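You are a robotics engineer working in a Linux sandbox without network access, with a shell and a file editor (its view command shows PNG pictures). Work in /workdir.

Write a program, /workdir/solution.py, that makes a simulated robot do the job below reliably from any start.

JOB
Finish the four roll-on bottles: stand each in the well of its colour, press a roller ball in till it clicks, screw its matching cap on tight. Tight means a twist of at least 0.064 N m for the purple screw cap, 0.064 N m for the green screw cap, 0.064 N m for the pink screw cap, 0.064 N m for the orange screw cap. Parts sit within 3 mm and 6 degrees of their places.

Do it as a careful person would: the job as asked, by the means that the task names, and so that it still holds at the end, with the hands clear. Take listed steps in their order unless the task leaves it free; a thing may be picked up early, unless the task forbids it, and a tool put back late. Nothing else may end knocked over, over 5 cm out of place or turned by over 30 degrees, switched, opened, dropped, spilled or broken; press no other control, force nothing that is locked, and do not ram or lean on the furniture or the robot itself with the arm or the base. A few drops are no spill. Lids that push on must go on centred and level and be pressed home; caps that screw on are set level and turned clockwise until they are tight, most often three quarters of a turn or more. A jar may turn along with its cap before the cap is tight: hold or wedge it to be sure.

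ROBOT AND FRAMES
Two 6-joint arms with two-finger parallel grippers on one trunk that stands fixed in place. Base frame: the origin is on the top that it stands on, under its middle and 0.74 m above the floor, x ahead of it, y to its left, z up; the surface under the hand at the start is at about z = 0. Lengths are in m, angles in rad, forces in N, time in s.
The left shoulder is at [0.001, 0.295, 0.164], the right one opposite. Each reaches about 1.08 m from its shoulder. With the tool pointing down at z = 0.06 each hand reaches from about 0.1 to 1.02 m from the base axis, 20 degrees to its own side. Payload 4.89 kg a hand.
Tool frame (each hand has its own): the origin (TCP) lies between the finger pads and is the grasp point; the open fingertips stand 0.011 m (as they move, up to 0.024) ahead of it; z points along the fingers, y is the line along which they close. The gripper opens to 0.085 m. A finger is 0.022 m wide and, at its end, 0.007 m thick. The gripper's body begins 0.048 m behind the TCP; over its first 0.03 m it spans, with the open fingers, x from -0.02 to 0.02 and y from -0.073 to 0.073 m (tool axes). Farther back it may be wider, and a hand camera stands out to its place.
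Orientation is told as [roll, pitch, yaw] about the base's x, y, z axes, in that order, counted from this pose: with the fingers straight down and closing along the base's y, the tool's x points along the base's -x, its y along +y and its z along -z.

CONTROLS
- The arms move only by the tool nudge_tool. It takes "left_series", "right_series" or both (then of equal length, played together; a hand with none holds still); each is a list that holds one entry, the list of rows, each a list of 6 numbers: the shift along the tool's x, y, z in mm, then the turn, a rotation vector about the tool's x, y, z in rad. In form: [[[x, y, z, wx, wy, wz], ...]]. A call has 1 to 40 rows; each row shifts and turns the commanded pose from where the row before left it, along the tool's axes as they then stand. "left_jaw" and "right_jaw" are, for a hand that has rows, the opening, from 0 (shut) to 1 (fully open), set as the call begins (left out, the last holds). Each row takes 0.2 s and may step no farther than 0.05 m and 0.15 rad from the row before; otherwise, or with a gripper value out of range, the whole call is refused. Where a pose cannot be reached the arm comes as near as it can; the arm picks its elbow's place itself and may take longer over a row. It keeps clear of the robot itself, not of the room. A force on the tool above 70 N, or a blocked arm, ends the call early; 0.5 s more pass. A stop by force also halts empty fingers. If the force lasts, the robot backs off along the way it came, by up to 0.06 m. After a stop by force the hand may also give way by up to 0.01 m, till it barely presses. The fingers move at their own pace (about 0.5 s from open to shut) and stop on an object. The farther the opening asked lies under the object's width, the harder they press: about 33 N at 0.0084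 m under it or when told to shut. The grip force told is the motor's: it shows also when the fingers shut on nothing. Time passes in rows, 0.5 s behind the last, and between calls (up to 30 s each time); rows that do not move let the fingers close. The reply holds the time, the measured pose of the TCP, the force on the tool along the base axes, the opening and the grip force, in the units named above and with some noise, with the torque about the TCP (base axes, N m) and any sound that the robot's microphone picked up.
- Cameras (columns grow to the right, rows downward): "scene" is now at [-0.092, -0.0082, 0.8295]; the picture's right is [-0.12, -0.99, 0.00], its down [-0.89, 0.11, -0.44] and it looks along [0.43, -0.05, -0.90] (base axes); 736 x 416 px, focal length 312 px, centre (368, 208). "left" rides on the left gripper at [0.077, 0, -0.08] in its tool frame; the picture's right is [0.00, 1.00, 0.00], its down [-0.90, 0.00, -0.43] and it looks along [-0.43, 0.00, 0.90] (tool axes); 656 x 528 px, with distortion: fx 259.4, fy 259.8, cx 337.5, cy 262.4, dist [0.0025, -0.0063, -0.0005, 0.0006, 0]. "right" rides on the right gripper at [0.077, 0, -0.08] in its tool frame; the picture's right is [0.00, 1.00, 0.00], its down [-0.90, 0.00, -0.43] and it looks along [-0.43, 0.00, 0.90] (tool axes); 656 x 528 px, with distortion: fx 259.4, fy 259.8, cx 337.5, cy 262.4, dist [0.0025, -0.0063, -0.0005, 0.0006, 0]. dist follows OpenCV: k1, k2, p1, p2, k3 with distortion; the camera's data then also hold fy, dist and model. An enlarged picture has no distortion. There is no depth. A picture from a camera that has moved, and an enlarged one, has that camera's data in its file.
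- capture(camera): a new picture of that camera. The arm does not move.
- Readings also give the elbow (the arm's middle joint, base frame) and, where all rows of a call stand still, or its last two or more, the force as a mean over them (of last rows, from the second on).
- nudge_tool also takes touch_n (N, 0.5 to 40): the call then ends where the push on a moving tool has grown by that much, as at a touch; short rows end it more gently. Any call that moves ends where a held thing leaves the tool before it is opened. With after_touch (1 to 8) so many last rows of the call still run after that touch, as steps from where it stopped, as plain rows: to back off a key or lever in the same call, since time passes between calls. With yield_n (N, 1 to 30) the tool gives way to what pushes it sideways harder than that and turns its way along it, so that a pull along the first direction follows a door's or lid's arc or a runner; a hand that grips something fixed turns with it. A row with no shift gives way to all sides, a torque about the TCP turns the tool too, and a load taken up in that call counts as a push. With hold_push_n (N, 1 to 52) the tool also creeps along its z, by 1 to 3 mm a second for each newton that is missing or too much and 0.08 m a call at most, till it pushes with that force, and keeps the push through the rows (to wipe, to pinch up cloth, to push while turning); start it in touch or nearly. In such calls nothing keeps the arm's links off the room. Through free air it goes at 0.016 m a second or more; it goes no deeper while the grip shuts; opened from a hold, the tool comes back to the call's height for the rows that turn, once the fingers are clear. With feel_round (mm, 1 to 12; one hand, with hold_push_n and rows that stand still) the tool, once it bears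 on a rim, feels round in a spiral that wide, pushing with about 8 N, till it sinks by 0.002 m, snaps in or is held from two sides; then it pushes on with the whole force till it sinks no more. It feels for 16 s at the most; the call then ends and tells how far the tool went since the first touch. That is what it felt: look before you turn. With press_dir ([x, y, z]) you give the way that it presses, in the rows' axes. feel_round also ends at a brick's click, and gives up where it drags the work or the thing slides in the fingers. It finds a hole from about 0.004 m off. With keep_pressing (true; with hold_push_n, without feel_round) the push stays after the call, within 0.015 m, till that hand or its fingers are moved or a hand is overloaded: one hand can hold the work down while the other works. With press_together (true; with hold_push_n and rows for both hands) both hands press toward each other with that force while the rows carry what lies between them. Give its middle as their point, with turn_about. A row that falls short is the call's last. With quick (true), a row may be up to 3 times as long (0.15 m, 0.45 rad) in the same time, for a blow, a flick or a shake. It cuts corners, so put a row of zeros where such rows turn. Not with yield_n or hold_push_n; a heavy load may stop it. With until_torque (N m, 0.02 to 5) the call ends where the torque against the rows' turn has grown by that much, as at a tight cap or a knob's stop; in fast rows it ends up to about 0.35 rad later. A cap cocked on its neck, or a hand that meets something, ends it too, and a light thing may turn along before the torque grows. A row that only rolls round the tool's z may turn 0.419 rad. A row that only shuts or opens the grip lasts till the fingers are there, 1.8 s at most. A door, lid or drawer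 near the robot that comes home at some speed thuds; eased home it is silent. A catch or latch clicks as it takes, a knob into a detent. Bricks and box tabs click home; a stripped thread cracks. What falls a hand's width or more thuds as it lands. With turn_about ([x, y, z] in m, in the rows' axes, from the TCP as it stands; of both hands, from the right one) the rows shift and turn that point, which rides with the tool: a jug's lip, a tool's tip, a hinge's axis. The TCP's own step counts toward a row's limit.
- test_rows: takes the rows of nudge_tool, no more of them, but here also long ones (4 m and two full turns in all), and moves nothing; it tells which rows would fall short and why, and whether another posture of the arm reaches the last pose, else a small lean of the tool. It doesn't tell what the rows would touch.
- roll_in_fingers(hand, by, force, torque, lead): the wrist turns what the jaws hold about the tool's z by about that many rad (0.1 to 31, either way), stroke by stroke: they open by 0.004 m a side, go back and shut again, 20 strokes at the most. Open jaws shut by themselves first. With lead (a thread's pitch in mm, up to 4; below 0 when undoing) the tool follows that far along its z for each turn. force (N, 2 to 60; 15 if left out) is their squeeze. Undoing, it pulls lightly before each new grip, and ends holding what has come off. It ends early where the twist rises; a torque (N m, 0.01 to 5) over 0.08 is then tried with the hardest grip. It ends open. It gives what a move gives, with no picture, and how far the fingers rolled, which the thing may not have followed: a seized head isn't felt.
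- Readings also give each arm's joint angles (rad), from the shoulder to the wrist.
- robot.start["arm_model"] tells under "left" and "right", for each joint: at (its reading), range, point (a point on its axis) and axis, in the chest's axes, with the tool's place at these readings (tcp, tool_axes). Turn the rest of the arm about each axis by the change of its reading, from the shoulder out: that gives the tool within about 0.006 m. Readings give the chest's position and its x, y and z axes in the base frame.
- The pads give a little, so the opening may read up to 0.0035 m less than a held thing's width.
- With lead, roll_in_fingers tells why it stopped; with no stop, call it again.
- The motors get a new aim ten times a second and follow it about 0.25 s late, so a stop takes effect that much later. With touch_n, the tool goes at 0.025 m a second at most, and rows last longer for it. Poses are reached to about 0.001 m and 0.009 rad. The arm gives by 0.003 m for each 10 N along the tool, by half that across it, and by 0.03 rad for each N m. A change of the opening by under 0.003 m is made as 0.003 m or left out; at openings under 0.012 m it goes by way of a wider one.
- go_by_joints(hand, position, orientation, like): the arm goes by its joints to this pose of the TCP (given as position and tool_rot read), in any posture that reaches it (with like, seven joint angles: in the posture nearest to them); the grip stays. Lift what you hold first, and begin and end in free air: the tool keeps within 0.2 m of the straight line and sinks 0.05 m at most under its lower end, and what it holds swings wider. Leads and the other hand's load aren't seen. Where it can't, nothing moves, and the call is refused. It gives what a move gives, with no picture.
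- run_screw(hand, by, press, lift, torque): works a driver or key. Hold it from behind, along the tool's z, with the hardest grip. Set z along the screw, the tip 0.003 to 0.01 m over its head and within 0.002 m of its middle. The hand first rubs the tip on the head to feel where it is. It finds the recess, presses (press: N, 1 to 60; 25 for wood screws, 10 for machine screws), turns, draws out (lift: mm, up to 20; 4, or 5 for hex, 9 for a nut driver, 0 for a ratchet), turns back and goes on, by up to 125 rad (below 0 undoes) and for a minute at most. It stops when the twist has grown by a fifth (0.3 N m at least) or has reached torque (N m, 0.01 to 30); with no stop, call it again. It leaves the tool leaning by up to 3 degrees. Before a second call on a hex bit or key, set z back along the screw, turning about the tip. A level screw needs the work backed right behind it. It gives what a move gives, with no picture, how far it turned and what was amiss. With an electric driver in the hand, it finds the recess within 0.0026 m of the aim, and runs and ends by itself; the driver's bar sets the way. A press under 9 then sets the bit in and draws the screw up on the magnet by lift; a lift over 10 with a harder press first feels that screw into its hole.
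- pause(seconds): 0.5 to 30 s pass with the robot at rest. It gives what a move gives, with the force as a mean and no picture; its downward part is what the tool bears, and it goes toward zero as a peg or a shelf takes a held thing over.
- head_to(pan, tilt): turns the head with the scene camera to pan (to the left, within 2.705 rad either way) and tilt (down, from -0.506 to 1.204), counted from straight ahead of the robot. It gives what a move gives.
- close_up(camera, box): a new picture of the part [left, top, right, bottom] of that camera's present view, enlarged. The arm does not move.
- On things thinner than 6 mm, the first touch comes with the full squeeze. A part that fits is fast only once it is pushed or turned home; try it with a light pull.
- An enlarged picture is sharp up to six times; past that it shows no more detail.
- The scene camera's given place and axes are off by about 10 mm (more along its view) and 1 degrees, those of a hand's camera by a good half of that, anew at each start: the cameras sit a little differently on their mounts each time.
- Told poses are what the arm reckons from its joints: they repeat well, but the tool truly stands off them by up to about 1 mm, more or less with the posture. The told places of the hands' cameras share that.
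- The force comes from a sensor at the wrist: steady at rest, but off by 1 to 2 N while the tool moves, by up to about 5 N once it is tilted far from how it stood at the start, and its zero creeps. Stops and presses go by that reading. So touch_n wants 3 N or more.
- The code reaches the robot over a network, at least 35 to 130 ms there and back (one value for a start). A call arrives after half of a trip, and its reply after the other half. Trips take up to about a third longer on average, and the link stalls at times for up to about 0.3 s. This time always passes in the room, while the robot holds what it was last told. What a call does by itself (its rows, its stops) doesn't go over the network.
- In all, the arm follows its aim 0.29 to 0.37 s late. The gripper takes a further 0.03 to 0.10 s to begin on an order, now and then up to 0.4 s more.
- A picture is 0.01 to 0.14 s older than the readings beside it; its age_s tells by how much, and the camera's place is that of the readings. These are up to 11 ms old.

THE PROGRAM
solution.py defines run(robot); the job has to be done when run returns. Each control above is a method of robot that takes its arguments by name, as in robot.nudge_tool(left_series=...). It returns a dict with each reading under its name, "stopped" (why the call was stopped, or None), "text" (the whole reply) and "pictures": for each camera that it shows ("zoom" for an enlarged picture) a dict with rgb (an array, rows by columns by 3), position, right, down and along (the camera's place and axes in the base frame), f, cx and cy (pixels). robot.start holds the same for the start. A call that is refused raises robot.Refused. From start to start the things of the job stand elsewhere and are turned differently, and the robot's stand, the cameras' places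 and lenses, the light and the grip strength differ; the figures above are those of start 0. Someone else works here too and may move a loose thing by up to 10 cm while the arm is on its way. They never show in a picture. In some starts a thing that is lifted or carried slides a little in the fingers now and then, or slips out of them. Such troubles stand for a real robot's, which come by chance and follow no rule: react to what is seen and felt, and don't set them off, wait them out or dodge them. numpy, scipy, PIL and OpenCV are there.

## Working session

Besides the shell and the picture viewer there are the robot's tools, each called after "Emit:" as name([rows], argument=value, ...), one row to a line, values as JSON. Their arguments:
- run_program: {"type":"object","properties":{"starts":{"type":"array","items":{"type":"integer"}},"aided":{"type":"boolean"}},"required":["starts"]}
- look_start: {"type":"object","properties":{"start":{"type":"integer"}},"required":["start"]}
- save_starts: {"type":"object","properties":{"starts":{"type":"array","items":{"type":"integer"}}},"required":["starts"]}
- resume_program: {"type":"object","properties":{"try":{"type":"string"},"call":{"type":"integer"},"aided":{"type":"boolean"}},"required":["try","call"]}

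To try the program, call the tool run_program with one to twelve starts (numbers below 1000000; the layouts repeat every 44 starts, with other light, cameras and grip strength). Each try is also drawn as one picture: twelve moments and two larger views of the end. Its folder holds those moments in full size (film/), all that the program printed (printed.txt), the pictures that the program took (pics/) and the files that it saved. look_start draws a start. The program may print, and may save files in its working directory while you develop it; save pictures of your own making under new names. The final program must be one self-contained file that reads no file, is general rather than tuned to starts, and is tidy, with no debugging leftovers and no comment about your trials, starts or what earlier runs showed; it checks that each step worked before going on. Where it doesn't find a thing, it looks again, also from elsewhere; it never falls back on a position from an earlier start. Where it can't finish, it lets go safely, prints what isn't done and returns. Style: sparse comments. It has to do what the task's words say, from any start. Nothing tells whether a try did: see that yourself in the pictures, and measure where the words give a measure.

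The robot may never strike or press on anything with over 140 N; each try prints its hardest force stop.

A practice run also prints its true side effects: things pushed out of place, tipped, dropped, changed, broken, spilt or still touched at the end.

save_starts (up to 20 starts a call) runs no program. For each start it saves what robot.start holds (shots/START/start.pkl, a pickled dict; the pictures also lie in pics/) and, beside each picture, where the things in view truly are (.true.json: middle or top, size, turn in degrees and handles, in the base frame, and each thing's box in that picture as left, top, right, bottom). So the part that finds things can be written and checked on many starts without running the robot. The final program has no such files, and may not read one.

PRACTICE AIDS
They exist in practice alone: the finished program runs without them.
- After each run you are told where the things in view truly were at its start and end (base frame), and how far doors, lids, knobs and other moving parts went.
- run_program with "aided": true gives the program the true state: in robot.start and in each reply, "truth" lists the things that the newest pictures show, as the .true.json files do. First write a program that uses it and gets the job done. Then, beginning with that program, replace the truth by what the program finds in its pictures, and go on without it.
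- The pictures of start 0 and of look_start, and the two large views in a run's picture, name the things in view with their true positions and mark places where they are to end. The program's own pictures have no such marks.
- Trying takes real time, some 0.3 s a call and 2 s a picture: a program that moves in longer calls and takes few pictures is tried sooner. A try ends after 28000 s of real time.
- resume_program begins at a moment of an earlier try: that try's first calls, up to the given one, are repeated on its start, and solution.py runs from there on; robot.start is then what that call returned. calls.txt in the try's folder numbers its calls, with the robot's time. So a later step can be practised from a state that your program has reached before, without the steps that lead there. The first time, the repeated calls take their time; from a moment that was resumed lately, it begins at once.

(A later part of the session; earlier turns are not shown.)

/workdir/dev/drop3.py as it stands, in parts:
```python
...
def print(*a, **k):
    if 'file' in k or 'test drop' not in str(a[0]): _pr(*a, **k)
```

View /workdir/runs/042_start136/film.png

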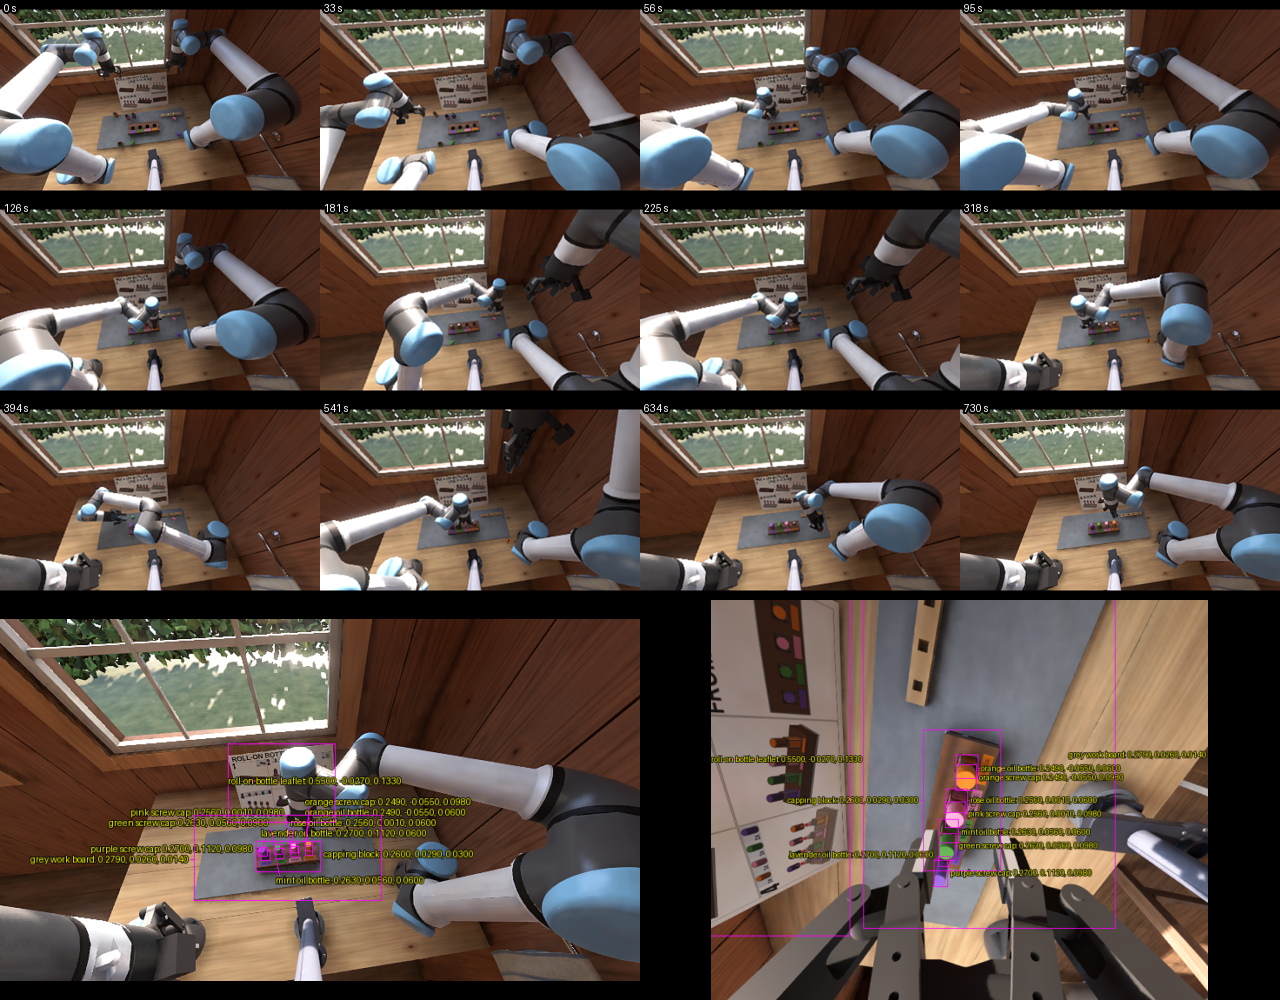

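```bash
cd /workdir && cat src/b_plan.py src/d_move.py
```

```text
# ---------------------------------------------------------------- arms and obstacles

JOINT_LOW = np.array([-2.9, -1.6, 0.3, -1.1, 0.35, -2.98])
JOINT_HIGH = np.array([2.9, 1.9, 2.8, 4.7, 2.8, 2.98])
WRIST_TO_TCP = 0.242
BERTH = 0.03        # extra room for the joints' housings, which the robot keeps clear of itself but not of the room


def arm_base(hand):
    return np.array([0.06, 0.42 * SIDE[hand], 0.164])


def arm_plane(hand, heading):
    c, s, zero = np.cos(heading), np.sin(heading), np.zeros_like(heading)
    return np.stack([c, s, zero], -1), SIDE[hand] * np.stack([s, -c, zero], -1)


def forward(hand, q):
    """Tool positions, tool rotations and link capsules (end, end, radius) for joint angles q."""
    ahead, across = arm_plane(hand, -SIDE[hand] * q[..., 0])
    lift, bend, flex, tilt, spin = (q[..., i, None] for i in range(1, 6))
    shoulder = arm_base(hand) + 0.138 * across
    elbow = shoulder + 0.425 * (np.sin(lift) * ahead + np.cos(lift) * UP)
    fore = elbow - 0.131 * across
    wrist1 = fore + 0.392 * (np.sin(lift + bend) * ahead + np.cos(lift + bend) * UP)
    dip = lift + bend - flex
    link = np.cos(dip) * ahead - np.sin(dip) * UP
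    wrist2 = wrist1 + 0.127 * across
    wrist3 = wrist2 + 0.1 * link
    z = np.cos(tilt) * across - np.sin(tilt) * (np.sin(dip) * ahead + np.cos(dip) * UP)
    x = -np.cos(spin) * link + SIDE[hand] * np.sin(spin) * np.cross(z, link)
    links = [(shoulder + 0.02 * across, shoulder - 0.1 * across, 0.062), (shoulder, elbow, 0.054),
             (elbow + 0.02 * across, fore + 0.01 * across, 0.06), (fore, wrist1, 0.043),
             (wrist1 - 0.02 * across, wrist2, 0.044), (wrist2 - 0.025 * link, wrist3, 0.044),
             (wrist3 - 0.025 * z, wrist3 + 0.1 * z, 0.044)]
    return wrist3 + WRIST_TO_TCP * z, np.stack([x, np.cross(z, x), z], -1), links


def inverse(hand, p, R):
    """Joint angles of the elbow-up posture; NaN where the pose is out of reach."""
    z = R[..., 2]
    w = p - WRIST_TO_TCP * z - arm_base(hand)
    with np.errstate(invalid="ignore"):
        reach = np.sqrt(w[..., 0] ** 2 + w[..., 1] ** 2 - 0.134 ** 2)
        heading = wrap(np.arctan2(w[..., 1], w[..., 0]) + SIDE[hand] * np.arctan2(0.134, reach))
        ahead, across = arm_plane(hand, heading)
        tilt = np.arccos((z * across).sum(-1))
        dip = np.arctan2(-(z * ahead).sum(-1), -z[..., 2])
        out, high = reach - 0.1 * np.cos(dip), w[..., 2] + 0.1 * np.sin(dip)
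        bend = np.arccos((out ** 2 + high ** 2 - 0.425 ** 2 - 0.392 ** 2) / (2 * 0.425 * 0.392))
        lift = np.arctan2(out, high) - np.arctan2(0.392 * np.sin(bend), 0.425 + 0.392 * np.cos(bend))
        link = np.cos(dip)[..., None] * ahead - np.sin(dip)[..., None] * UP
        spin = np.arctan2(SIDE[hand] * (R[..., 0] * np.cross(z, link)).sum(-1), -(R[..., 0] * link).sum(-1))
    return np.stack([-SIDE[hand] * heading, lift, bend, lift + bend - dip, tilt, spin], -1)


def joints_at(hand, poses):
    return inverse(hand, np.array([pose.p for pose in poses]), np.array([pose.R for pose in poses]))


def fingertip(opening):
    return np.interp(opening, [0.02, 0.035, 0.05, 0.085], [0.0244, 0.0232, 0.0212, 0.011])


def hand_spheres(opening):
    """Rows of x, y, z, radius in the tool frame."""
    gap, tip = opening / 2 / MM, fingertip(opening) / MM
    half = [(x, gap + 3.3, tip - back, 3.5) for x in (-7.5, 0, 7.5) for back in (3.5, 12, 23)]
    half += [(0, gap + 7, tip - back, 7.5) for back in (14, 26, 38)]
    half += [(0, gap + 14, -36, 18), (0, 45, -62, 22), (0, 42, -85, 23), (80, 9, -101, 20)]
    middle = [(0, 0, -70, 24), (0, 0, -112, 42), (-38, 0, -103, 25), (52, 0, -115, 20)]
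    return np.array(half + [(x, -y, z, r) for x, y, z, r in half] + middle) * MM


def thing_spheres(kind, pose):
    radius = HALF[kind][0] * (1.3 if kind == "bottle" else 1.1)
    along = np.linspace(-1, 1, 5) * (HALF[kind][2] - 0.6 * radius)
    return np.c_[pose.p + np.outer(along, pose.R[:, 2]), np.full(5, radius)]


@dataclass
class Box:
    pose: Pose
    half: np.ndarray
    rounding: float
    berth: float = BERTH


def box(frame, x, y, z, rounding=0.0, berth=BERTH):
    span = np.array([x, y, z], float)
    return Box(Pose(frame.to_world(span.mean(1)), frame.R), np.diff(span)[:, 0] / 2, rounding, berth)


def capsule(a, b, radius):
    a, b = np.array(a, float), np.array(b, float)
    z = unit(b - a)
    x = unit(np.cross(z, [0.31, 0.57, 0.76]))
    return Box(Pose((a + b) / 2, np.c_[x, np.cross(z, x), z]), np.linalg.norm(b - a) / 2 * UP, radius, berth=0)


def thing_box(thing):
    rounding = 0.002 if thing.kind == "bottle" else 0.5 * HALF[thing.kind][0]
    return Box(thing.pose, HALF[thing.kind] - rounding, rounding)


def leaflet_box(site, leaflet):
    """leaflet is the middle of the sheet's lower edge; until it is measured, all its usual places count."""
    foot, half = (leaflet, 0.21) if leaflet else (site @ flat_pose(-0.012, 0.162, 0, 0), 0.325)
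    return box(foot @ Pose(np.zeros(3), turn("x", LEAFLET_SLOPE)), (-half, half), (0, 0.297), (-0.05, 0), 0.005)


def fixed_obstacles(site, leaflet):
    base = flat_pose(0, 0, 0, 0)
    return [box(site, (-2, 2), (-2, 2), (-1, 0)),
            box(site, (-0.35, 0.35), (-0.115, 0.155), (-1, BOARD_TOP)),
            box(site, (-0.122, 0.122), (-0.042, 0.042), (-1, BLOCK_TOP)),
            box(site, (0.145, 0.325), (0.0775, 0.1025), (-1, RACK_TOP)),
            box(site, (-2, 2), (0.422, 2), (-1, 2)),                             # the walls, with a margin higher up
            box(site, (-2, 2), (0.42, 2), (0.14, 2), 0.02),
            box(site, (0.649, 2), (-2, 2), (-1, 2)),
            box(site, (0.655, 2), (-2, 2), (0.14, 2), 0.02, berth=0),
            box(site, (0.575, 1), (-1, -0.21), (0.32, 0.36), 0.02, berth=0.01),  # towel bar
            box(site, (0.55, 1), (-1, -0.38), (-1, 0.36), 0.02, berth=0.01),     # towel
            leaflet_box(site, leaflet),
            capsule([0, 0, -0.05], [0, 0, 0.06], 0.06),                          # the head's pole
            box(base, (-0.09, 0.075), (-0.03, 0.03), (0.085, 0.115), 0.01, berth=0),
            capsule([0.005, 0, 0.1], [-0.09, 0, 0.8], 0.035),
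            capsule([-0.09, -0.04, 0.84], [-0.09, 0.04, 0.84], 0.07)]


def column(hand):
    return capsule(arm_base(hand) - 0.164 * UP, arm_base(hand) + 0.01 * UP, 0.078)


def arm_obstacles(hand, q):
    p, R, links = forward(hand, q)
    return [capsule(a, b, radius + 0.012) for a, b, radius in links] + [
        box(Pose(p, R), (-0.02, 0.02), (-0.07, 0.07), (-0.1, 0.025), 0.015, berth=0),
        box(Pose(p, R), (-0.055, 0.1), (-0.04, 0.04), (-0.14, -0.08), 0.015, berth=0)]


def distances(points, boxes):
    """Signed distance from each point to each rounded box."""
    axes = np.stack([each.pose.R for each in boxes], -1).astype(np.float32)
    origins = np.stack([each.pose.p @ each.pose.R for each in boxes], -1).astype(np.float32)
    halves = np.stack([each.half for each in boxes], -1).astype(np.float32)
    flat = points.reshape(-1, 3).astype(np.float32)
    over = [np.abs(flat @ axes[:, i] - origins[i]) - halves[i] for i in range(3)]
    outside = np.sqrt(sum(np.maximum(o, 0) ** 2 for o in over))
    inside = np.minimum(np.maximum(np.maximum(over[0], over[1]), over[2]), 0)
    radii = np.array([each.rounding for each in boxes], np.float32)
    return (outside + inside - radii).reshape(points.shape[:-1] + (len(boxes),))


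def segment_distance(points, a, b):
    span = (b - a)[:, None]
    offset = points - a[:, None]
    share = np.clip((offset * span).sum(-1) / (span * span).sum(-1), 0, 1)
    return np.linalg.norm(offset - share[..., None] * span, axis=-1)


def clearance(hand, q, spheres, obstacles):
    """The least gap that the arm and its hand keep at each posture; -1 outside the joints' range."""
    gaps = np.full(len(q), -1.0)
    valid = np.flatnonzero(((q > JOINT_LOW) & (q < JOINT_HIGH)).all(-1))
    for start in range(0, len(valid), 100):
        part = valid[start:start + 100]
        p, R, links = forward(hand, q[part])
        points, radii = [p[:, None] + spheres[:, :3] @ R.transpose(0, 2, 1)], [spheres[:, 3]]
        for (a, b, radius), count in zip(links[::-1], (4, 3, 4, 9, 4, 8, 1)):
            points.append(a[:, None] + np.linspace(0, 1, count)[:, None] * (b - a)[:, None])
            radii.append(np.full(count, radius))
        points, radii = np.concatenate(points, 1), np.concatenate(radii)
        tool, flange, wrist = len(spheres) + np.array([0, 4, 11])
        gap = distances(points, obstacles)
        gap[:, flange:] -= np.float32([each.berth for each in obstacles])
        gap = gap.min(-1) - radii
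        post = np.broadcast_to(arm_base(hand), p.shape)
        own_parts = [(post - 0.164 * UP, post + 0.01 * UP, 0.078)] + links
        for (a, b, radius), count, spare in zip(own_parts, [wrist] * 3 + [tool] * 3, (0.012, 0.02, 0.016, 0.008, 0.008, 0.008)):
            own = segment_distance(points[:, :count], a, b) - radii[:count] - radius - spare
            gap[:, :count] = np.minimum(gap[:, :count], own)
        gaps[part] = gap.min(-1)
    return gaps


def room_for(hand, q, obstacles):
    """A rough least gap between the arm and the obstacles at each posture."""
    p, _, links = forward(hand, q)
    share = np.linspace(0, 1, 7)[:, None, None]
    return np.min([distances(a + share * (b - a), obstacles).min((0, 2)) - radius
                   for a, b, radius in links + [(links[-1][1], p, 0.08)]], 0)


def awkwardness(hand, q):
    """A cost for postures near the joints' ends or near the other arm's shoulder."""
    resting = arm_obstacles(OTHER[hand], np.array([0, -0.45, 1.8, 1.35, np.pi / 2, 0]))[:2]
    crowding = 40 * np.clip(0.04 - room_for(hand, q, resting), 0, 0.12)
    return crowding + 0.15 * np.abs(q[:, 5]) + 4 * np.maximum(np.abs(q[:, [2, 5]]) - 2.6, 0).sum(-1)


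def straight(a, b, step=0.045, swing=0.14):
    """Poses from a (left out) to b."""
    vector = Rotation.from_matrix(a.R.T @ b.R).as_rotvec()
    count = max(1, int(np.ceil(max(np.linalg.norm(b.p - a.p) / step, np.linalg.norm(vector) / swing))))
    return [Pose(a.p + share * (b.p - a.p), a.R @ Rotation.from_rotvec(share * vector).as_matrix())
            for share in np.arange(1, count + 1) / count]


def by_joints(hand, a, b, step=0.045, swing=0.14):
    """Poses along the straight line in joint space from a (left out) to b."""
    share = np.linspace(0, 1, 41)
    p, R, _ = forward(hand, a + share[:, None] * (b - a))
    turns = Rotation.from_matrix(R[:-1].transpose(0, 2, 1) @ R[1:]).magnitude()
    effort = np.r_[0, np.cumsum(np.maximum(np.linalg.norm(np.diff(p, axis=0), axis=1) / step, turns / swing) + 1e-9)]
    share = np.interp(np.linspace(0, effort[-1], int(np.ceil(effort[-1])) + 1)[1:], effort, share)
    p, R, _ = forward(hand, a + share[:, None] * (b - a))
    return [Pose(*pair) for pair in zip(p, R)]


def lowest_point(p, R, spheres):
    return p[..., 2] + (R[..., 2, :] @ spheres[:, :3].T - spheres[:, 3]).min(-1)


def connect(first, last, is_free, rng):
    """Grows a random tree from each of two postures till they meet; the postures along that way, or None."""
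    leverage = np.array([0.7, 0.7, 0.5, 0.3, 0.3, 0.1])

    def line(a, b):
        return np.linspace(a, b, int(np.abs(b - a) @ leverage / 0.02) + 2)[1:]

    def extend(tree, aim):
        branch = min(tree, key=lambda branch: np.abs(branch[-1] - aim) @ leverage)
        steps = line(branch[-1], aim)
        count = np.cumprod(is_free(steps)).sum()
        if count:
            tree.append(branch + [aim if count == len(steps) else steps[count * 2 // 3]])
        return count == len(steps)

    trees = [[first]], [[last]]
    for attempt in range(400):
        one, other = trees[attempt % 2], trees[1 - attempt % 2]
        extend(one, rng.normal(one[rng.integers(len(one))][-1], 0.1 / leverage))
        if extend(other, one[-1][-1]):
            way, rest = [first], trees[0][-1] + trees[1][-1][::-1]
            while len(rest) > 1:
                rest = rest[next((k for k in range(len(rest) - 1, 1, -1) if is_free(line(rest[0], rest[k])).all()), 1):]
                way.append(rest[0])
            return way
    return None


def plan_route(hand, start, goal, spheres, obstacles, rng, direct=True):
    """Poses that lead from start to goal clear of everything, or None."""
    ends = clearance(hand, joints_at(hand, [start, goal]), spheres, obstacles)

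    def is_free(q, margin, floor=-1.0):
        p, R, _ = forward(hand, q)
        for end, gap in zip((start, goal), ends):
            away = np.linalg.norm(p - end.p, axis=1) + 0.1 * np.abs(R - end.R).max((1, 2))
            margin = np.minimum(margin, gap - 0.002 + 0.1 * away)
        return (clearance(hand, q, spheres, obstacles) >= margin) & (lowest_point(p, R, spheres) > floor) & (R[:, 2, 2] < -0.3)

    def is_clear(route, margin):
        q = joints_at(hand, [start] + [pose for a, b in zip([start] + route, route) for pose in straight(a, b, 0.016, 0.075)])
        return np.abs(np.diff(q, axis=0)).max() < 0.25 and is_free(q[1:], margin).all()

    def across(height, margin, roundabout):
        """Up to that height, over, and down again."""
        first, last = (end.moved(max(0.0, height - lowest_point(end.p, end.R, spheres)) * UP) for end in (start, goal))
        up = straight(start, first) if first.p[2] > start.p[2] else []
        down = straight(last, goal) if last.p[2] > goal.p[2] else []
        way, floor = joints_at(hand, [first, last]), min(height, 0.1) - 0.007
        if not is_free(joints_at(hand, up + [first, last] + down), margin).all():
            return None
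        if roundabout:
            way = connect(*way, lambda q: is_free(q, margin, floor), rng) or []
        pace = (0.02, 0.08) if roundabout else ()
        middle = [pose for a, b in zip(way, way[1:]) for pose in by_joints(hand, a, b, *pace)]
        if middle and (roundabout or is_free(joints_at(hand, middle), margin, floor).all() and is_clear(up + middle + down, margin)):
            return up + middle + down
        return None

    distance, angle = apart(start, goal)
    if direct and distance < 0.08 and angle < 0.5 and is_clear(straight(start, goal), 0.008):
        return straight(start, goal)
    trials = [(height, 0.012, False) for height in (0.1, 0.115, 0.135, 0.17, 0.22, 0.3) if direct]
    trials += [(0.11, 0.012, True), (0.06, 0.01, True), (0.0, 0.005, True)] if ends[1] > -0.003 else []
    return next(filter(None, (across(*trial) for trial in trials)), None)


# ---------------------------------------------------------------- grasps and places

APPROACH, LIFT = 0.055, 0.06
OFF_CENTRE = (0, 4, -4, 7.5, -7.5)      # mm across the pads


@dataclass
class Grasp:
    hand: str
    tool: Pose
    width: float
    opening: float
    cost: float


def grasp_shapes(thing, leans, spins):
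    """Tool poses round a thing, with width and cost. The lean is the hand's angle from the thing's z."""
    along = {"bottle": 4, "cap": 1, "ball": 4.5 if thing.attitude == "lying" else 2.6}[thing.kind] * MM
    for lean, spin in product(leans, spins):
        R = thing.pose.R @ tool_rotation(spin, lean)
        if R[2, 2] > -0.45 or abs(R[2, 1]) > 0.55:
            continue
        pinch = thing.pose.p + along * thing.pose.R[:, 2]
        if thing.kind == "ball":                # so small that only the low corner of a tilted finger gets at it
            pinch = pinch + 7 * MM * R[2, 0] * R[:, 0]
        for depth in (3,) if thing.kind == "ball" else (6, 3.5, 1):
            if thing.kind == "cap" and depth < 3 and abs(np.sin(2 * lean)) < 0.8:
                continue
            tool = Pose(pinch + (depth * MM - fingertip(GRIP_WIDTH[thing.kind])) * R[:, 2], R)
            yield tool, GRIP_WIDTH[thing.kind], 0.1 * (6 - depth) + 4 * abs(R[2, 1])


def makeshift_shapes(thing):
    """A lying thing taken by its ends or at a slant, for when its sides cannot be reached squarely."""
    axis, (radius, _, half) = thing.pose.R[:, 2], HALF[thing.kind]
    for skew, tilt in product(np.arange(16) * np.pi / 8, np.radians([0, 20, -20, 40, -40])):
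        R = tool_rotation(np.arctan2(axis[1], axis[0]) + skew, tilt)
        width = 2 * (half * abs(np.sin(skew)) + radius * abs(np.cos(skew)))
        cost = 1 + 4 * abs(np.sin(2 * skew)) + (0.3 if thing.kind == "cap" else 2) * abs(np.sin(skew))
        for shift, depth in product(OFF_CENTRE, (5, 2, -1) if thing.kind == "cap" else (5, 2)):
            p = thing.pose.p + shift * MM * R[:, 0] + (depth * MM - fingertip(min(width, 0.05))) * R[:, 2]
            yield Pose(p, R), round(width, 3), cost + 0.15 * (6 - depth) + 0.04 * shift ** 2


def candidate_shapes(thing, purpose):
    """purpose: "seat" (along the axis, for fitting), "tip" (for a quarter turn) or "shift"."""
    count = 4 if thing.kind == "bottle" else 24
    spins = np.arange(count) * 2 * np.pi / count
    if thing.askew:
        return [(tool, width + 0.01, abs(tool.R[:, 0] @ thing.pose.R[:, 0]))
                for tool, width, _ in grasp_shapes(thing, [0.0], spins)]
    if purpose == "seat":
        return list(grasp_shapes(thing, [0.0], spins))
    if purpose == "tip":
        leans = np.radians([45, -45, 38, -38, 52, -52, 60, -60] if thing.kind != "ball" else [30, -30, 36, -36])
        leans = np.pi - leans if thing.attitude == "inverted" else leans
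        return [(tool, width, cost + 2 * abs(-tool.R[2, 2] - 0.707))
                for tool, width, cost in grasp_shapes(thing, leans, spins) if abs(tool.R[2, 1]) < 0.1]
    shapes = list(grasp_shapes(thing, np.radians(np.arange(-180, 180, 15)), spins[::2] if count == 24 else spins))
    if thing.attitude == "lying":
        shapes += makeshift_shapes(thing)
    else:
        shapes = [(tool.moved(shift * MM * tool.R[:, 0]), width, cost + 0.04 * shift ** 2) for tool, width, cost in shapes
                  for shift in (OFF_CENTRE if tool.R[2, 2] < -0.99 else (0,)) if abs(tool.R[2, 1]) < 0.1]
    return [(tool, width, cost + 4 * (1 + tool.R[2, 2])) for tool, width, cost in shapes]


def stroke_clearance(hand, tools, opening, obstacles):
    """For each tool pose, the least gap on the way in along z and on the way up."""
    spheres = hand_spheres(opening)
    p, R = np.array([tool.p for tool in tools]), np.array([tool.R for tool in tools])
    q = inverse(hand, p, R)
    gap = clearance(hand, q, spheres, obstacles)
    for back, rise, spare in ((APPROACH, 0, 0.004), (0, LIFT, 0.004), (0.02, 0, 0), (0, 0.02, 0)):
        ok = np.flatnonzero(gap > 0)
        other = inverse(hand, p[ok] - back * R[ok, :, 2] + rise * UP, R[ok])
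        gap[ok] = np.where(np.abs(other - q[ok]).max(-1) < 1, np.minimum(
            gap[ok], clearance(hand, other, spheres, obstacles) - spare), -1)
    return gap, q


def find_grasps(hand, thing, purpose, obstacles):
    shapes = candidate_shapes(thing, purpose)
    found = []
    for spare, penalty in ((0.016, 0), (0.007, 1.0)):
        for width in {width for _, width, _ in shapes}:
            group = [shape for shape in shapes if shape[1] == width]
            opening = min(width + spare, 0.085)
            gaps, q = stroke_clearance(hand, [tool for tool, _, _ in group], opening, obstacles)
            found += [Grasp(hand, tool, width, opening, cost + penalty + 250 * max(0, 0.006 - gap) + strain)
                      for (tool, _, cost), gap, strain in zip(group, gaps, awkwardness(hand, q)) if gap > 0.0015]
        if len(found) > 3:
            break
    return sorted(found, key=lambda grasp: grasp.cost)


def free_spots(site, obstacles, near):
    """Roomy places on the board with their costs, the best first."""
    grid = np.array(list(product(np.arange(-0.3, 0.301, 0.03), np.arange(-0.075, 0.11, 0.03), [0.03])))
    points = site.to_world(grid)
    room = distances(points, obstacles[2:]).min(-1)
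    cost = 2 * np.linalg.norm(points - near, axis=1) + 40 * np.maximum(0.075 - room, 0)
    cost += 8 * np.maximum(0.24 - points[:, 0], 0)
    chosen = []
    for k in np.argsort(cost):
        if room[k] > 0.035 and all(np.linalg.norm(points[k] - points[j]) > 0.05 for j in chosen):
            chosen.append(k)
    return [(points[k] * [1, 1, 0], cost[k]) for k in chosen[:14]]


def find_rests(grasp, thing, purpose, site, obstacles, margin):
    """Where and how to set a grasped thing down on the board: (cost, tool pose, thing) triples."""
    held = grasp.tool.inverse() @ thing.pose
    axis = held.R[:, 2]
    tilts = [0.0] if abs(axis[1]) > 0.7 else wrap(np.arange(4) * np.pi / 2 - np.arctan2(-axis[0], -axis[2]))
    ups = {tilt: round((tool_rotation(0, tilt) @ axis)[2]) for tilt in tilts if abs(tilt) < 1.15}
    if purpose == "tip":
        wanted = round(thing.pose.R[2, 2]) + 1
    else:
        wanted = min(ups.values(), key=lambda up: abs(up - thing.pose.R[2, 2]))
    tilts = [tilt for tilt, up in ups.items() if up == wanted]
    height = BOARD_TOP + HALF[thing.kind][2 if wanted else 0]
    options = []
    for (spot, cost), yaw, tilt in product(free_spots(site, obstacles, thing.pose.p), np.arange(-6, 6) * np.pi / 6, tilts):
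        R = tool_rotation(yaw, tilt)
        options.append((cost, Pose(spot + height * UP - R @ held.p, R)))
    if not options:
        return []
    gaps, q = stroke_clearance(grasp.hand, [tool for _, tool in options], grasp.width + 0.014, obstacles)
    travel = np.abs(q - joints_at(grasp.hand, [grasp.tool])).max(-1)
    rests = [(cost + strain + 0.3 * way + 250 * max(0, 0.005 - gap), tool, replace(thing, pose=tool @ held))
             for (cost, tool), gap, way, strain in zip(options, gaps, travel, awkwardness(grasp.hand, q)) if gap > margin]
    return sorted(rests, key=lambda rest: rest[0])


# ---------------------------------------------------------------- moving the arms

SLIDE = 0.012       # room that is left for a load to slide in the fingers


class Arms:
    """Keeps the commanded poses and what is known of the workplace, and moves without collisions."""

    def __init__(self, robot):
        self.robot = robot
        self.reading = robot.start
        self.commanded = {hand: self.measured(hand) for hand in SIDE}
        self.opening = {hand: self.width(hand) for hand in SIDE}
        self.load = {hand: None for hand in SIDE}
        self.site = self.leaflet = None
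        self.things = {}
        self.heard = ""
        self.rng = np.random.default_rng(0)

    def measured(self, hand):
        R = Rotation.from_euler("xyz", self.reading[hand + "_tool_rot"]).as_matrix() @ tool_rotation(0.0)
        return Pose(np.array(self.reading[hand + "_position"], float), R)

    def width(self, hand):
        return self.reading[hand + "_width"]

    def joints(self, hand):
        return joints_at(hand, [self.measured(hand)])[0]

    def obstacles(self, hand, skip=(), other_arm=False):
        boxes = fixed_obstacles(self.site, self.leaflet) + [column(OTHER[hand])]
        boxes += [thing_box(thing) for key, thing in self.things.items() if key not in skip]
        return boxes + (arm_obstacles(OTHER[hand], self.joints(OTHER[hand])) if other_arm else [])

    def spheres(self, hand, opening=None):
        spheres = hand_spheres(self.opening[hand])
        if opening is not None:
            spheres = np.r_[spheres, hand_spheres(opening)]
        load = self.load[hand]
        if load is None:
            return spheres
        return np.r_[spheres, thing_spheres(load.kind, load.pose), thing_spheres(load.kind, load.pose.moved(SLIDE * UP))]

    def rows(self, hand, poses):
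        steps = [a.inverse() @ b for a, b in zip([self.commanded[hand]] + poses, poses)]
        return [[*map(float, step.p / MM), *map(float, Rotation.from_matrix(step.R).as_rotvec())] for step in steps]

    def follow(self, hand, poses, opening=None, **options):
        """Plays the poses as rows; returns why the move stopped, or None."""
        if opening is not None:
            self.opening[hand] = opening
            options[hand + "_jaw"] = float(np.clip(opening / 0.085, 0, 1))
        for start in range(0, len(poses), 40):
            part = poses[start:start + 40]
            try:
                self.reading = self.robot.nudge_tool(**{hand + "_series": [self.rows(hand, part)]}, **options)
            except self.robot.Refused as refusal:
                raise Trouble(f"a move was refused: {refusal}") from refusal
            lines = self.reading["text"].splitlines()
            self.heard += "".join(line for line in lines if line.startswith("heard"))
            stopped = self.reading["stopped"] or next((line for line in lines if "leant on" in line), None)
            if stopped:
                self.commanded[hand] = self.measured(hand)
                return stopped
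            self.commanded[hand] = part[-1]
        return None

    def resync(self, hand):
        """In free air the measured pose scatters round the commanded one, so it corrects its drift."""
        told, reckoned = self.measured(hand), self.commanded[hand]
        distance, angle = apart(told, reckoned)
        if distance > 0.01 or angle > 0.04:
            self.commanded[hand] = told
            raise Trouble(f"the {hand} arm fell short of its goal")
        error = Rotation.from_matrix(reckoned.R.T @ told.R).as_rotvec()
        self.commanded[hand] = Pose(reckoned.p + 0.7 * (told.p - reckoned.p),
                                    reckoned.R @ Rotation.from_rotvec(0.4 * error).as_matrix())

    def glide(self, hand, goal, opening=None, step=0.045):
        self.travel(hand, straight(self.commanded[hand], goal, step), opening)

    def set_jaws(self, hand, opening, rows=1):
        self.follow(hand, [self.commanded[hand]] * rows, opening)

    def route(self, hand, goal, opening=None, skip=()):
        obstacles = self.obstacles(hand, skip, other_arm=True)
        for direct in (True, False, False):
            route = plan_route(hand, self.commanded[hand], goal, self.spheres(hand, opening), obstacles, self.rng, direct)
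            if route is None or self.is_in_reach(hand, route):
                return route
        return None

    def is_in_reach(self, hand, route):
        sketch = route[::-int(np.ceil(len(route) / 40))][::-1]
        try:
            return "fall short" not in self.robot.test_rows(**{hand + "_series": [self.rows(hand, sketch)]})["text"]
        except self.robot.Refused:
            return False

    def travel(self, hand, route, opening=None):
        stopped = self.follow(hand, route, opening)
        if stopped:
            raise Trouble(stopped)
        self.resync(hand)

    def go(self, hand, goal, opening=None, then=(), skip=()):
        """Takes a hand to the goal, first parking the other arm clear of it and of the poses that follow."""
        self.park(OTHER[hand], [goal, *then])
        route = self.route(hand, goal, opening, skip)
        if route is None:
            self.park(OTHER[hand], [goal, *then, self.commanded[hand]], wanted=0.2)
            route = self.route(hand, goal, opening, skip)
        if route is None:
            raise NoWay(f"no clear way for the {hand} hand")
        self.travel(hand, route, opening)

    def park(self, hand, poses, wanted=0.04):
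        """Unless it already is, moves an arm well clear of the other hand's way between the block and these poses."""
        other = OTHER[hand]
        home, *postures = joints_at(other, [Pose(self.site.p + 0.2 * UP, tool_rotation(0.0)), *poses])
        busy = [shape for q, share in product(postures, np.linspace(0, 1, 5)) if not np.isnan(q + home).any()
                for shape in arm_obstacles(other, q + share * (home - q))]
        now = self.joints(hand)
        stands = np.array([now] + [[swing, lift, reach - lift, reach, np.pi / 2, 0] for swing, lift, reach in
                                   product(np.arange(-1.8, 1.6, 0.3), (-0.75, -0.45, -0.25, -0.05), (0.3, 0.6, 1.05, 1.35, 1.65))])
        spheres = hand_spheres(0.085)
        room = room_for(hand, stands, busy)
        if room[0] > wanted:
            return
        safe = clearance(hand, stands, spheres, self.obstacles(hand, other_arm=True)) > 0.02
        cost = 0.02 * np.abs(stands - now)[:, :3].max(-1) - np.minimum(room, max(wanted, 0.12))
        for k in [k for k in np.argsort(cost) if safe[k] and room[k] > room[0] + 0.005][:4]:
            route = self.route(hand, Pose(*forward(hand, stands[k])[:2]))
            if route:
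                return self.travel(hand, route)
```

```bash
cd /workdir && head -3 runs/042_start136/calls.txt | cut -c1-300; awk 'NR>370' runs/042_start136/calls.txt | cut -c1-170 | head -110; ls runs/042_start136/pics | tail -60 | tr '\n' ' '; cat dev/wrap.py; cat dev/mkres.py; cat dev/lg.sh
```

```text
1 0.1 s close_up
2 0.3 s test_rows
3 2.5 s nudge_tool
371 556.5 s nudge_tool
372 561.6 s nudge_tool
373 562.7 s nudge_tool
374 563.6 s nudge_tool
375 567.1 s nudge_tool
376 568.2 s nudge_tool
377 570.8 s nudge_tool
378 572.2 s nudge_tool
379 573.7 s nudge_tool
380 575.2 s nudge_tool
381 576.3 s nudge_tool
382 577.8 s nudge_tool
383 578.1 s test_rows
384 586.8 s nudge_tool
385 590.9 s nudge_tool
386 591.0 s test_rows
387 594.9 s nudge_tool
388 595.0 s close_up
389 595.2 s close_up
390 596.2 s test_rows
391 597.1 s nudge_tool
392 600.2 s nudge_tool
393 601.1 s nudge_tool
394 602.6 s nudge_tool
395 602.8 s test_rows
396 604.1 s nudge_tool
397 604.2 s close_up
398 604.4 s close_up
399 605.5 s test_rows
400 606.4 s nudge_tool
401 609.5 s nudge_tool
402 610.5 s nudge_tool
403 612.0 s nudge_tool
404 612.6 s test_rows
405 615.5 s nudge_tool
406 616.1 s test_rows
407 618.4 s nudge_tool
408 622.4 s nudge_tool
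409 623.5 s nudge_tool
410 625.0 s nudge_tool
411 625.3 s test_rows
412 626.2 s nudge_tool
413 626.3 s close_up
414 626.5 s close_up
415 627.1 s test_rows
416 628.0 s nudge_tool
417 630.9 s nudge_tool
418 632.0 s nudge_tool
419 633.7 s nudge_tool
420 634.0 s test_rows
421 638.7 s nudge_tool
422 642.7 s nudge_tool
423 645.1 s nudge_tool
424 646.2 s nudge_tool
425 647.7 s nudge_tool
426 647.9 s test_rows
427 652.4 s nudge_tool
428 652.5 s close_up
429 652.7 s close_up
430 653.2 s test_rows
431 654.1 s nudge_tool
432 657.0 s nudge_tool
433 658.1 s nudge_tool
434 659.6 s nudge_tool
435 659.9 s test_rows
436 665.8 s nudge_tool
437 669.9 s nudge_tool
438 671.0 s nudge_tool
439 672.5 s nudge_tool
440 672.7 s test_rows
441 676.1 s nudge_tool
442 676.2 s close_up
443 676.4 s close_up
444 676.9 s test_rows
445 677.8 s nudge_tool
446 680.7 s nudge_tool
447 681.8 s nudge_tool
448 683.3 s nudge_tool
449 683.4 s test_rows
450 686.0 s nudge_tool
451 686.1 s close_up
452 690.1 s nudge_tool
453 691.2 s nudge_tool
454 692.1 s nudge_tool
455 694.4 s nudge_tool
456 695.5 s nudge_tool
457 700.6 s nudge_tool
458 701.7 s nudge_tool
459 702.6 s nudge_tool
460 706.2 s nudge_tool
461 707.3 s nudge_tool
462 712.4 s nudge_tool
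463 713.5 s nudge_tool
464 714.4 s nudge_tool
465 717.9 s nudge_tool
466 719.0 s nudge_tool
467 721.4 s nudge_tool
468 722.9 s nudge_tool
469 724.4 s nudge_tool
470 725.9 s nudge_tool
471 727.0 s nudge_tool
472 728.5 s nudge_tool
473 728.6 s test_rows
474 729.6 s nudge_tool
261_zoom.json 261_zoom.png 262_zoom.json 262_zoom.png 270_zoom.json 270_zoom.png 300_zoom.json 300_zoom.png 305_zoom.json 305_zoom.png 306_zoom.json 306_zoom.png 321_zoom.json 321_zoom.png 322_zoom.json 322_zoom.png 323_zoom.json 323_zoom.png 331_zoom.json 331_zoom.png 357_zoom.json 357_zoom.png 360_zoom.json 360_zoom.png 361_zoom.json 361_zoom.png 376_zoom.json 376_zoom.png 377_zoom.json 377_zoom.png 396_zoom.json 396_zoom.png 397_zoom.json 397_zoom.png 398_zoom.json 398_zoom.png 406_zoom.json 406_zoom.png 435_zoom.json 435_zoom.png 436_zoom.json 436_zoom.png 445_zoom.json 445_zoom.png 446_zoom.json 446_zoom.png 461_zoom.json 461_zoom.png 462_zoom.json 462_zoom.png 477_zoom.json 477_zoom.png 478_zoom.json 478_zoom.png 492_zoom.json 492_zoom.png 493_zoom.json 493_zoom.png 501_zoom.json 501_zoom.png 
import pickle as _pk, time as _time, traceback as _tb
_out = open('log.txt', 'w'); _S = dict(truth=[], t=0, n=0, shot=None); _recs = open('recs.pkl', 'wb')
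_IDX = {'lav':0,'pur':0,'min':1,'gre':1,'ros':2,'pin':2,'ora':3}
np.set_printoptions(suppress=True, precision=1, linewidth=200)
def _say(*a): print(f"{_S['t']:6.1f} #{_S['n']}", *a, file=_out, flush=True)
_print = print
def print(*a, **k):
    if 'file' not in k:
        _say('PRINT', *a); _S['prints'] = _S.get('prints', 0) + 1
        _print(f"{_S['t']:.0f}s #{_S['n']}", *a, **k)
        if _S['prints'] >= _LIMIT: raise _Abort()
    else: _print(*a, **k)
class _Abort(BaseException): pass
_LIMIT = 8
class _Robot:
    def __init__(s, r): s._r = r; s.start = r.start; s.Refused = r.Refused
    def __getattr__(s, name):
        def call(**k):
            o = getattr(s._r, name)(**k); _S['n'] += 1; _S['t'] = o.get('t', _S['t'])
            if name == 'close_up': _S['truth'] = o.get('truth', [])
            if name == 'test_rows' and 'fall short' in o['text']: _say('  test_rows', o['text'][:150])
            if name not in ('close_up', 'test_rows'):
                h = 'left' if 'left_series' in k else 'right'
                extra = [l[:90] for l in o['text'].split('\n') if not l.startswith(('left', 'right', 'chest', 'head', 't:'))]
                opts = {a: b for a, b in k.items() if 'series' not in a}
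                if extra or set(opts) - {'left_jaw', 'right_jaw'} or _S.get('loud'):
                    _say('   ', h[0], len(k.get(h + '_series', [[]])[0]), opts, np.array(o[h + '_position']) * 1000, 'F', o[h + '_force'], 'Tz', o[h + '_ft_torque'][2], 'w', o[h + '_width'], extra)
            return o
        return call
def _true(thing):
    c = [t for t in _S['truth'] if (thing.kind == 'ball' and 'ball' in t['name']) or (thing.kind != 'ball' and {'bottle': 'oil b', 'cap': 'screw'}[thing.kind] in t['name'] and _IDX[t['name'][:3]] == thing.index)]
    if not c: return 'no truth'
    t = min(c, key=lambda t: np.linalg.norm(thing.pose.p - t['centre']))
    return f"err {(thing.pose.p - t['centre']) / MM} tilt {t['tilt']}"
def _rec(tag, picture, **k):
    _pk.dump(dict(tag=tag, n=_S['n'], png=cv2.imencode('.png', picture.rgb)[1].tobytes(), pose=(picture.pose.p, picture.pose.R), f=picture.f, centre=picture.centre, truth=_S['truth'], **k), _recs); _recs.flush()
def _t(thing): return None if thing is None else (thing.kind, thing.index, thing.pose.p, thing.pose.R)
def _patch(owner, name, after=None, before=None):
    old = owner[name] if isinstance(owner, dict) else getattr(owner, name)
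    def new(*a, **k):
        if before: before(*a, **k)
        t = _time.process_time(); r = old(*a, **k); _S['dt'] = _time.process_time() - t
        if after: after(r, *a, **k)
        return r
    owner.__setitem__(name, new) if isinstance(owner, dict) else setattr(owner, name, new)
_G = globals()
def _a(r, picture, site, index, pixel, kinds, taken=()):
    _say('  see', r[0] and (r[0].name, 'askew' if r[0].askew else r[0].attitude), round(r[1], 2), _true(r[0]) if r[0] else ''); _rec('see', picture, site=(site.p, site.R), index=index, pixel=pixel, kinds=kinds, thing=_t(r[0]), score=r[1])
_patch(_G, 'recognise', _a)
def _a(r, picture, thing, lowest=-1):
    if lowest > -1: _say('  seated', thing.name, (r[0].pose.p - thing.pose.p) / MM, np.degrees(apart(r[0].pose, thing.pose)[1]).round(1), round(r[1], 2), _true(r[0])); _rec('seated', picture, prior=_t(thing), thing=_t(r[0]), score=r[1])
_patch(_G, 'refine', _a)
def _a(r, pictures, site):
    _say('calibrate', len(pictures), r[0].p / MM, np.degrees(r[0].yaw).round(2), r[1].p / MM, np.degrees(Rotation.from_matrix(r[1].R).as_rotvec()), round(r[2], 2))
    for p in pictures: _rec('cal', p, site=(site.p, site.R))
_patch(_G, 'calibrate', _a)
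def _a(r, picture, site):
    T = [t for t in _S['truth'] if 'leaflet' in t['name']]; e = ''
    if T: e = (flat_pose(*T[0]['centre'][:2], 0, np.radians(T[0]['yaw'])) @ flat_pose(0, -0.0965, 0, 0)).inverse() @ r[0]; e = (e.p / MM, np.degrees(e.yaw).round(1))
    _say('leaflet', round(r[1], 2), e); _rec('leaflet', picture, site=(site.p, site.R))
_patch(_G, 'find_leaflet', _a)
_patch(Eyes, 'look', lambda r, s, camera, points=None: _rec('wide', r, camera=camera, site=s.site and (s.site.p, s.site.R)) if points is None else None)
_patch(Eyes, 'take_view', lambda r, s, hand, target, *a, **k: _say('  view', hand, r, s.site.to_local(target) / MM))
_patch(Job, 'choose', lambda r, s, thing: _say('  plan', thing.name, thing.attitude, r.purpose, r.grasp.hand, 'cost', round(r.cost, 1), 'down', r.grasp.tool.R[2, 2].round(2), 'cpu', round(_S['dt'], 1)))
_patch(Arms, 'route', lambda r, s, hand, goal, *a, **k: _say('  NO ROUTE', hand, goal.p / MM, round(_S['dt'], 1)) if r is None else None)
for _n in ('work_on', 'put_down', 'stand_bottle', 'press_ball', 'screw_cap', 'search', 'empty_hands'):
    _patch(Job, _n, before=lambda s, *a, _n=_n, **k: _say(_n, *[getattr(x, '__name__', x) for x in a]) if (_n != 'search' or any(key not in s.things for key in a[0])) and (_n != 'work_on' or a[1](a[0])) else None)
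_patch(Job, 'set_in', lambda r, s, hand, *a: _say('  lowered to', round((s.measured(hand).p[2] - s.seated_tool(hand, s.load[hand]).p[2]) / MM, 1)))
def _b(s, hand, poses, opening=None, **k): _S['loud'] = len(poses) > 2 and poses[-1] is poses[-2] and opening is None
_patch(Arms, 'follow', before=_b)
_run = run
def run(robot):
    t = _time.time()
    try: _run(_Robot(robot))
    except _Abort: _print('aborted')
    except Exception: _say(_tb.format_exc()); _print(_tb.format_exc()[-900:])
    _say('END real', round(_time.time() - t)); _print('t', _S['t'], 'calls', _S['n'], 'real', round(_time.time() - t))
# usage: mkres.py RUN "set of keys not yet fitted" -> dev/res.py, an extra for resume_program
import sys, pickle; sys.path.insert(0,'/workdir/dev')
from clean import *
f=open(f'/workdir/runs/{sys.argv[1]}/recs.pkl','rb'); recs=[]
try:
    while True: recs.append(pickle.load(f))
except EOFError: pass
def pic(r): return Picture(cv2.imdecode(np.frombuffer(r['png'],np.uint8),1),Pose(*r['pose']),r['f'],r['centre'])
cal=[r for r in recs if r['tag']=='cal']; ns=sorted({r['n'] for r in cal}); out={}
for hand,n in zip(SIDE,ns):
    rs=[r for r in cal if r['n']==n]; out[hand]=calibrate([pic(r) for r in rs],Pose(*rs[0]['site']))[:2]
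r=[r for r in recs if r['tag']=='leaflet'][-1]; leaf=find_leaflet(pic(r),Pose(*r['site']))[0]
P=lambda p: f"Pose(np.array({p.p.tolist()}), np.array({p.R.tolist()}))"
open('/workdir/dev/res.py','w').write(f'''
_LIMIT = 12
_init = _Robot.__init__
def _i(s, r):
    _init(s, r); s.start = dict(r.pause(seconds=0.5)); s.start['pictures'] = {{c: r.capture(camera=c)['pictures'][c] for c in ('scene', 'left', 'right')}}
_Robot.__init__ = _i
def _fb(s):
    s.block = dict(left={P(out['left'][0])}, right={P(out['right'][0])}); s.site = s.block['right']
    s.offset.update(left={P(out['left'][1])}, right={P(out['right'][1])}); s.leaflet = {P(leaf)}
Job.find_block = _fb; Job.measure_block = lambda s, h: None; Job.measure_leaflet = lambda s: None
_sv = Job.survey
def _s2(s):
    if not s.fitted:
        for key in product(SEATED, range(4)):
            if key not in {sys.argv[2]}:
                s.fitted.add(key); s.things[key] = Thing(*key, s.seat_pose('left', *key))
    _sv(s)
Job.survey = _s2
''')
#!/bin/bash
# usage: lg.sh run [from call] [to call]
awk -v a=${2:-0} -v b=${3:-99999} '{n=substr($2,2)+0} n>=a && n<=b' runs/$1/log.txt | grep -vE "see .* 0\.[0-6][0-9]* (err|no)|see None" | sed -E "s/np.float64//g; s/\(array//; s/ +/ /g; s/'//g" | cut -c1-${W:-200}
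```

View /workdir/runs/042_start136/film/10_634s.png

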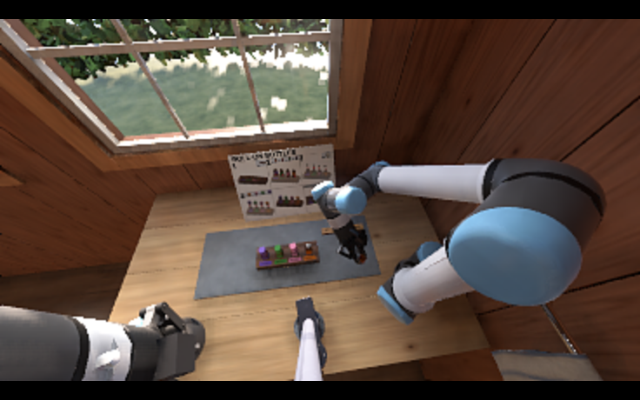

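```bash
cd /workdir && cp dev/clean.py dev/clean_042.py && cp -r src dev/src_042 && cat > solution.py <<'EOF'
def run(robot):
    print(robot.start["text"])
    robot.capture(camera="scene")
    robot.capture(camera="right")
EOF
```

```text
(no output)
```

Emit:
resume_program(try="042_start136", call=405)

```text
start 136: the program ran to its end; ended at 616 s after 2 calls; force stops 0; side effects: ro orange cap is still touched; picture: runs/043_start136/film.png
truly, at the start (base frame, m): lavender oil bottle middle [0.377, 0.094, 0.048], turned -35.0 degrees; mint oil bottle middle [0.172, 0.21, 0.048], turned -1.0 degrees; rose oil bottle middle [0.377, 0.146, 0.048], turned -142.0 degrees; orange oil bottle middle [0.428, 0.241, 0.048], turned -52.0 degrees; roller ball middle [0.328, -0.149, 0.031], turned -97.0 degrees; purple screw cap middle [0.143, -0.222, 0.024], turned -106.0 degrees; roller ball middle [0.323, -0.193, 0.031], turned -97.0 degrees; green screw cap middle [0.168, 0.13, 0.024], turned 40.0 degrees; roller ball middle [0.317, -0.238, 0.031], turned -97.0 degrees; pink screw cap middle [0.278, -0.23, 0.024], turned 76.0 degrees; roller ball middle [0.312, -0.283, 0.031], turned -97.0 degrees; roll-on bottle leaflet middle [0.55, -0.027, 0.133], turned -95.0 degrees; capping block middle [0.259, 0.029, 0.03], turned -97.0 degrees; grey work board middle [0.279, 0.026, 0.014], turned -97.0 degrees
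truly, at the end (base frame, m): lavender oil bottle middle [0.27, 0.112, 0.06], turned -10.0 degrees; mint oil bottle middle [0.263, 0.056, 0.06], turned -10.0 degrees; rose oil bottle middle [0.256, 0.001, 0.06], turned 170.0 degrees; orange oil bottle middle [0.249, -0.054, 0.06], turned -97.0 degrees; roller ball middle [0.27, 0.112, 0.098], turned -47.0 degrees; purple screw cap middle [0.27, 0.112, 0.098], turned 96.0 degrees; roller ball middle [0.263, 0.056, 0.098], turned -47.0 degrees; green screw cap middle [0.263, 0.056, 0.098], turned 101.0 degrees; roller ball middle [0.256, 0.001, 0.098], turned -77.0 degrees; pink screw cap middle [0.256, 0.001, 0.098], turned 13.0 degrees; orange screw cap middle [0.208, -0.267, 0.078], turned -146.0 degrees; capping block middle [0.26, 0.029, 0.03], turned -97.0 degrees; grey work board middle [0.279, 0.026, 0.014], turned -97.0 degrees; roll-on bottle leaflet middle [0.55, -0.027, 0.133], turned -95.0 degrees
t: 615.5
left_position: [-0.0534, 0.1577, 0.4993]
left_tool_rot: [0.002, -0.002, -1.508]
left_force: [0.4, -0.6, -0.2]
left_ft_torque: [0.08, 0.05, 0.02]
left_width: 0.0365
left_gripper_force: 0.0
left_joint angles: [1.492, -0.457, 0.0, 1.504, 1.051, 1.573, -0.016]
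left_elbow: [0.0379, 0.6071, 0.545]
right_position: [0.2174, -0.252, 0.0868]
right_tool_rot: [0.01, 1.049, 1.054]
right_force: [-0.7, -1.4, 0.5]
right_ft_torque: [0.16, -0.1, -0.01]
right_width: 0.024
right_gripper_force: 41.3
right_joint angles: [0.614, 0.225, 0.0, 2.164, 1.382, 1.939, -0.23]
right_elbow: [0.134, -0.3592, 0.5782]
right joints allow a turn about the tool's z of: [3.142, -2.793]
the right upper arm leant on something, up to 8 N
chest position: [0.0001, -0.0, 0.1639]
chest axes: [[1.0, 0.0, 0.0], [0.0, 1.0, 0.0], [0.0, 0.0, 1.0]]
head pan, tilt: [-0.241, 0.962]
```

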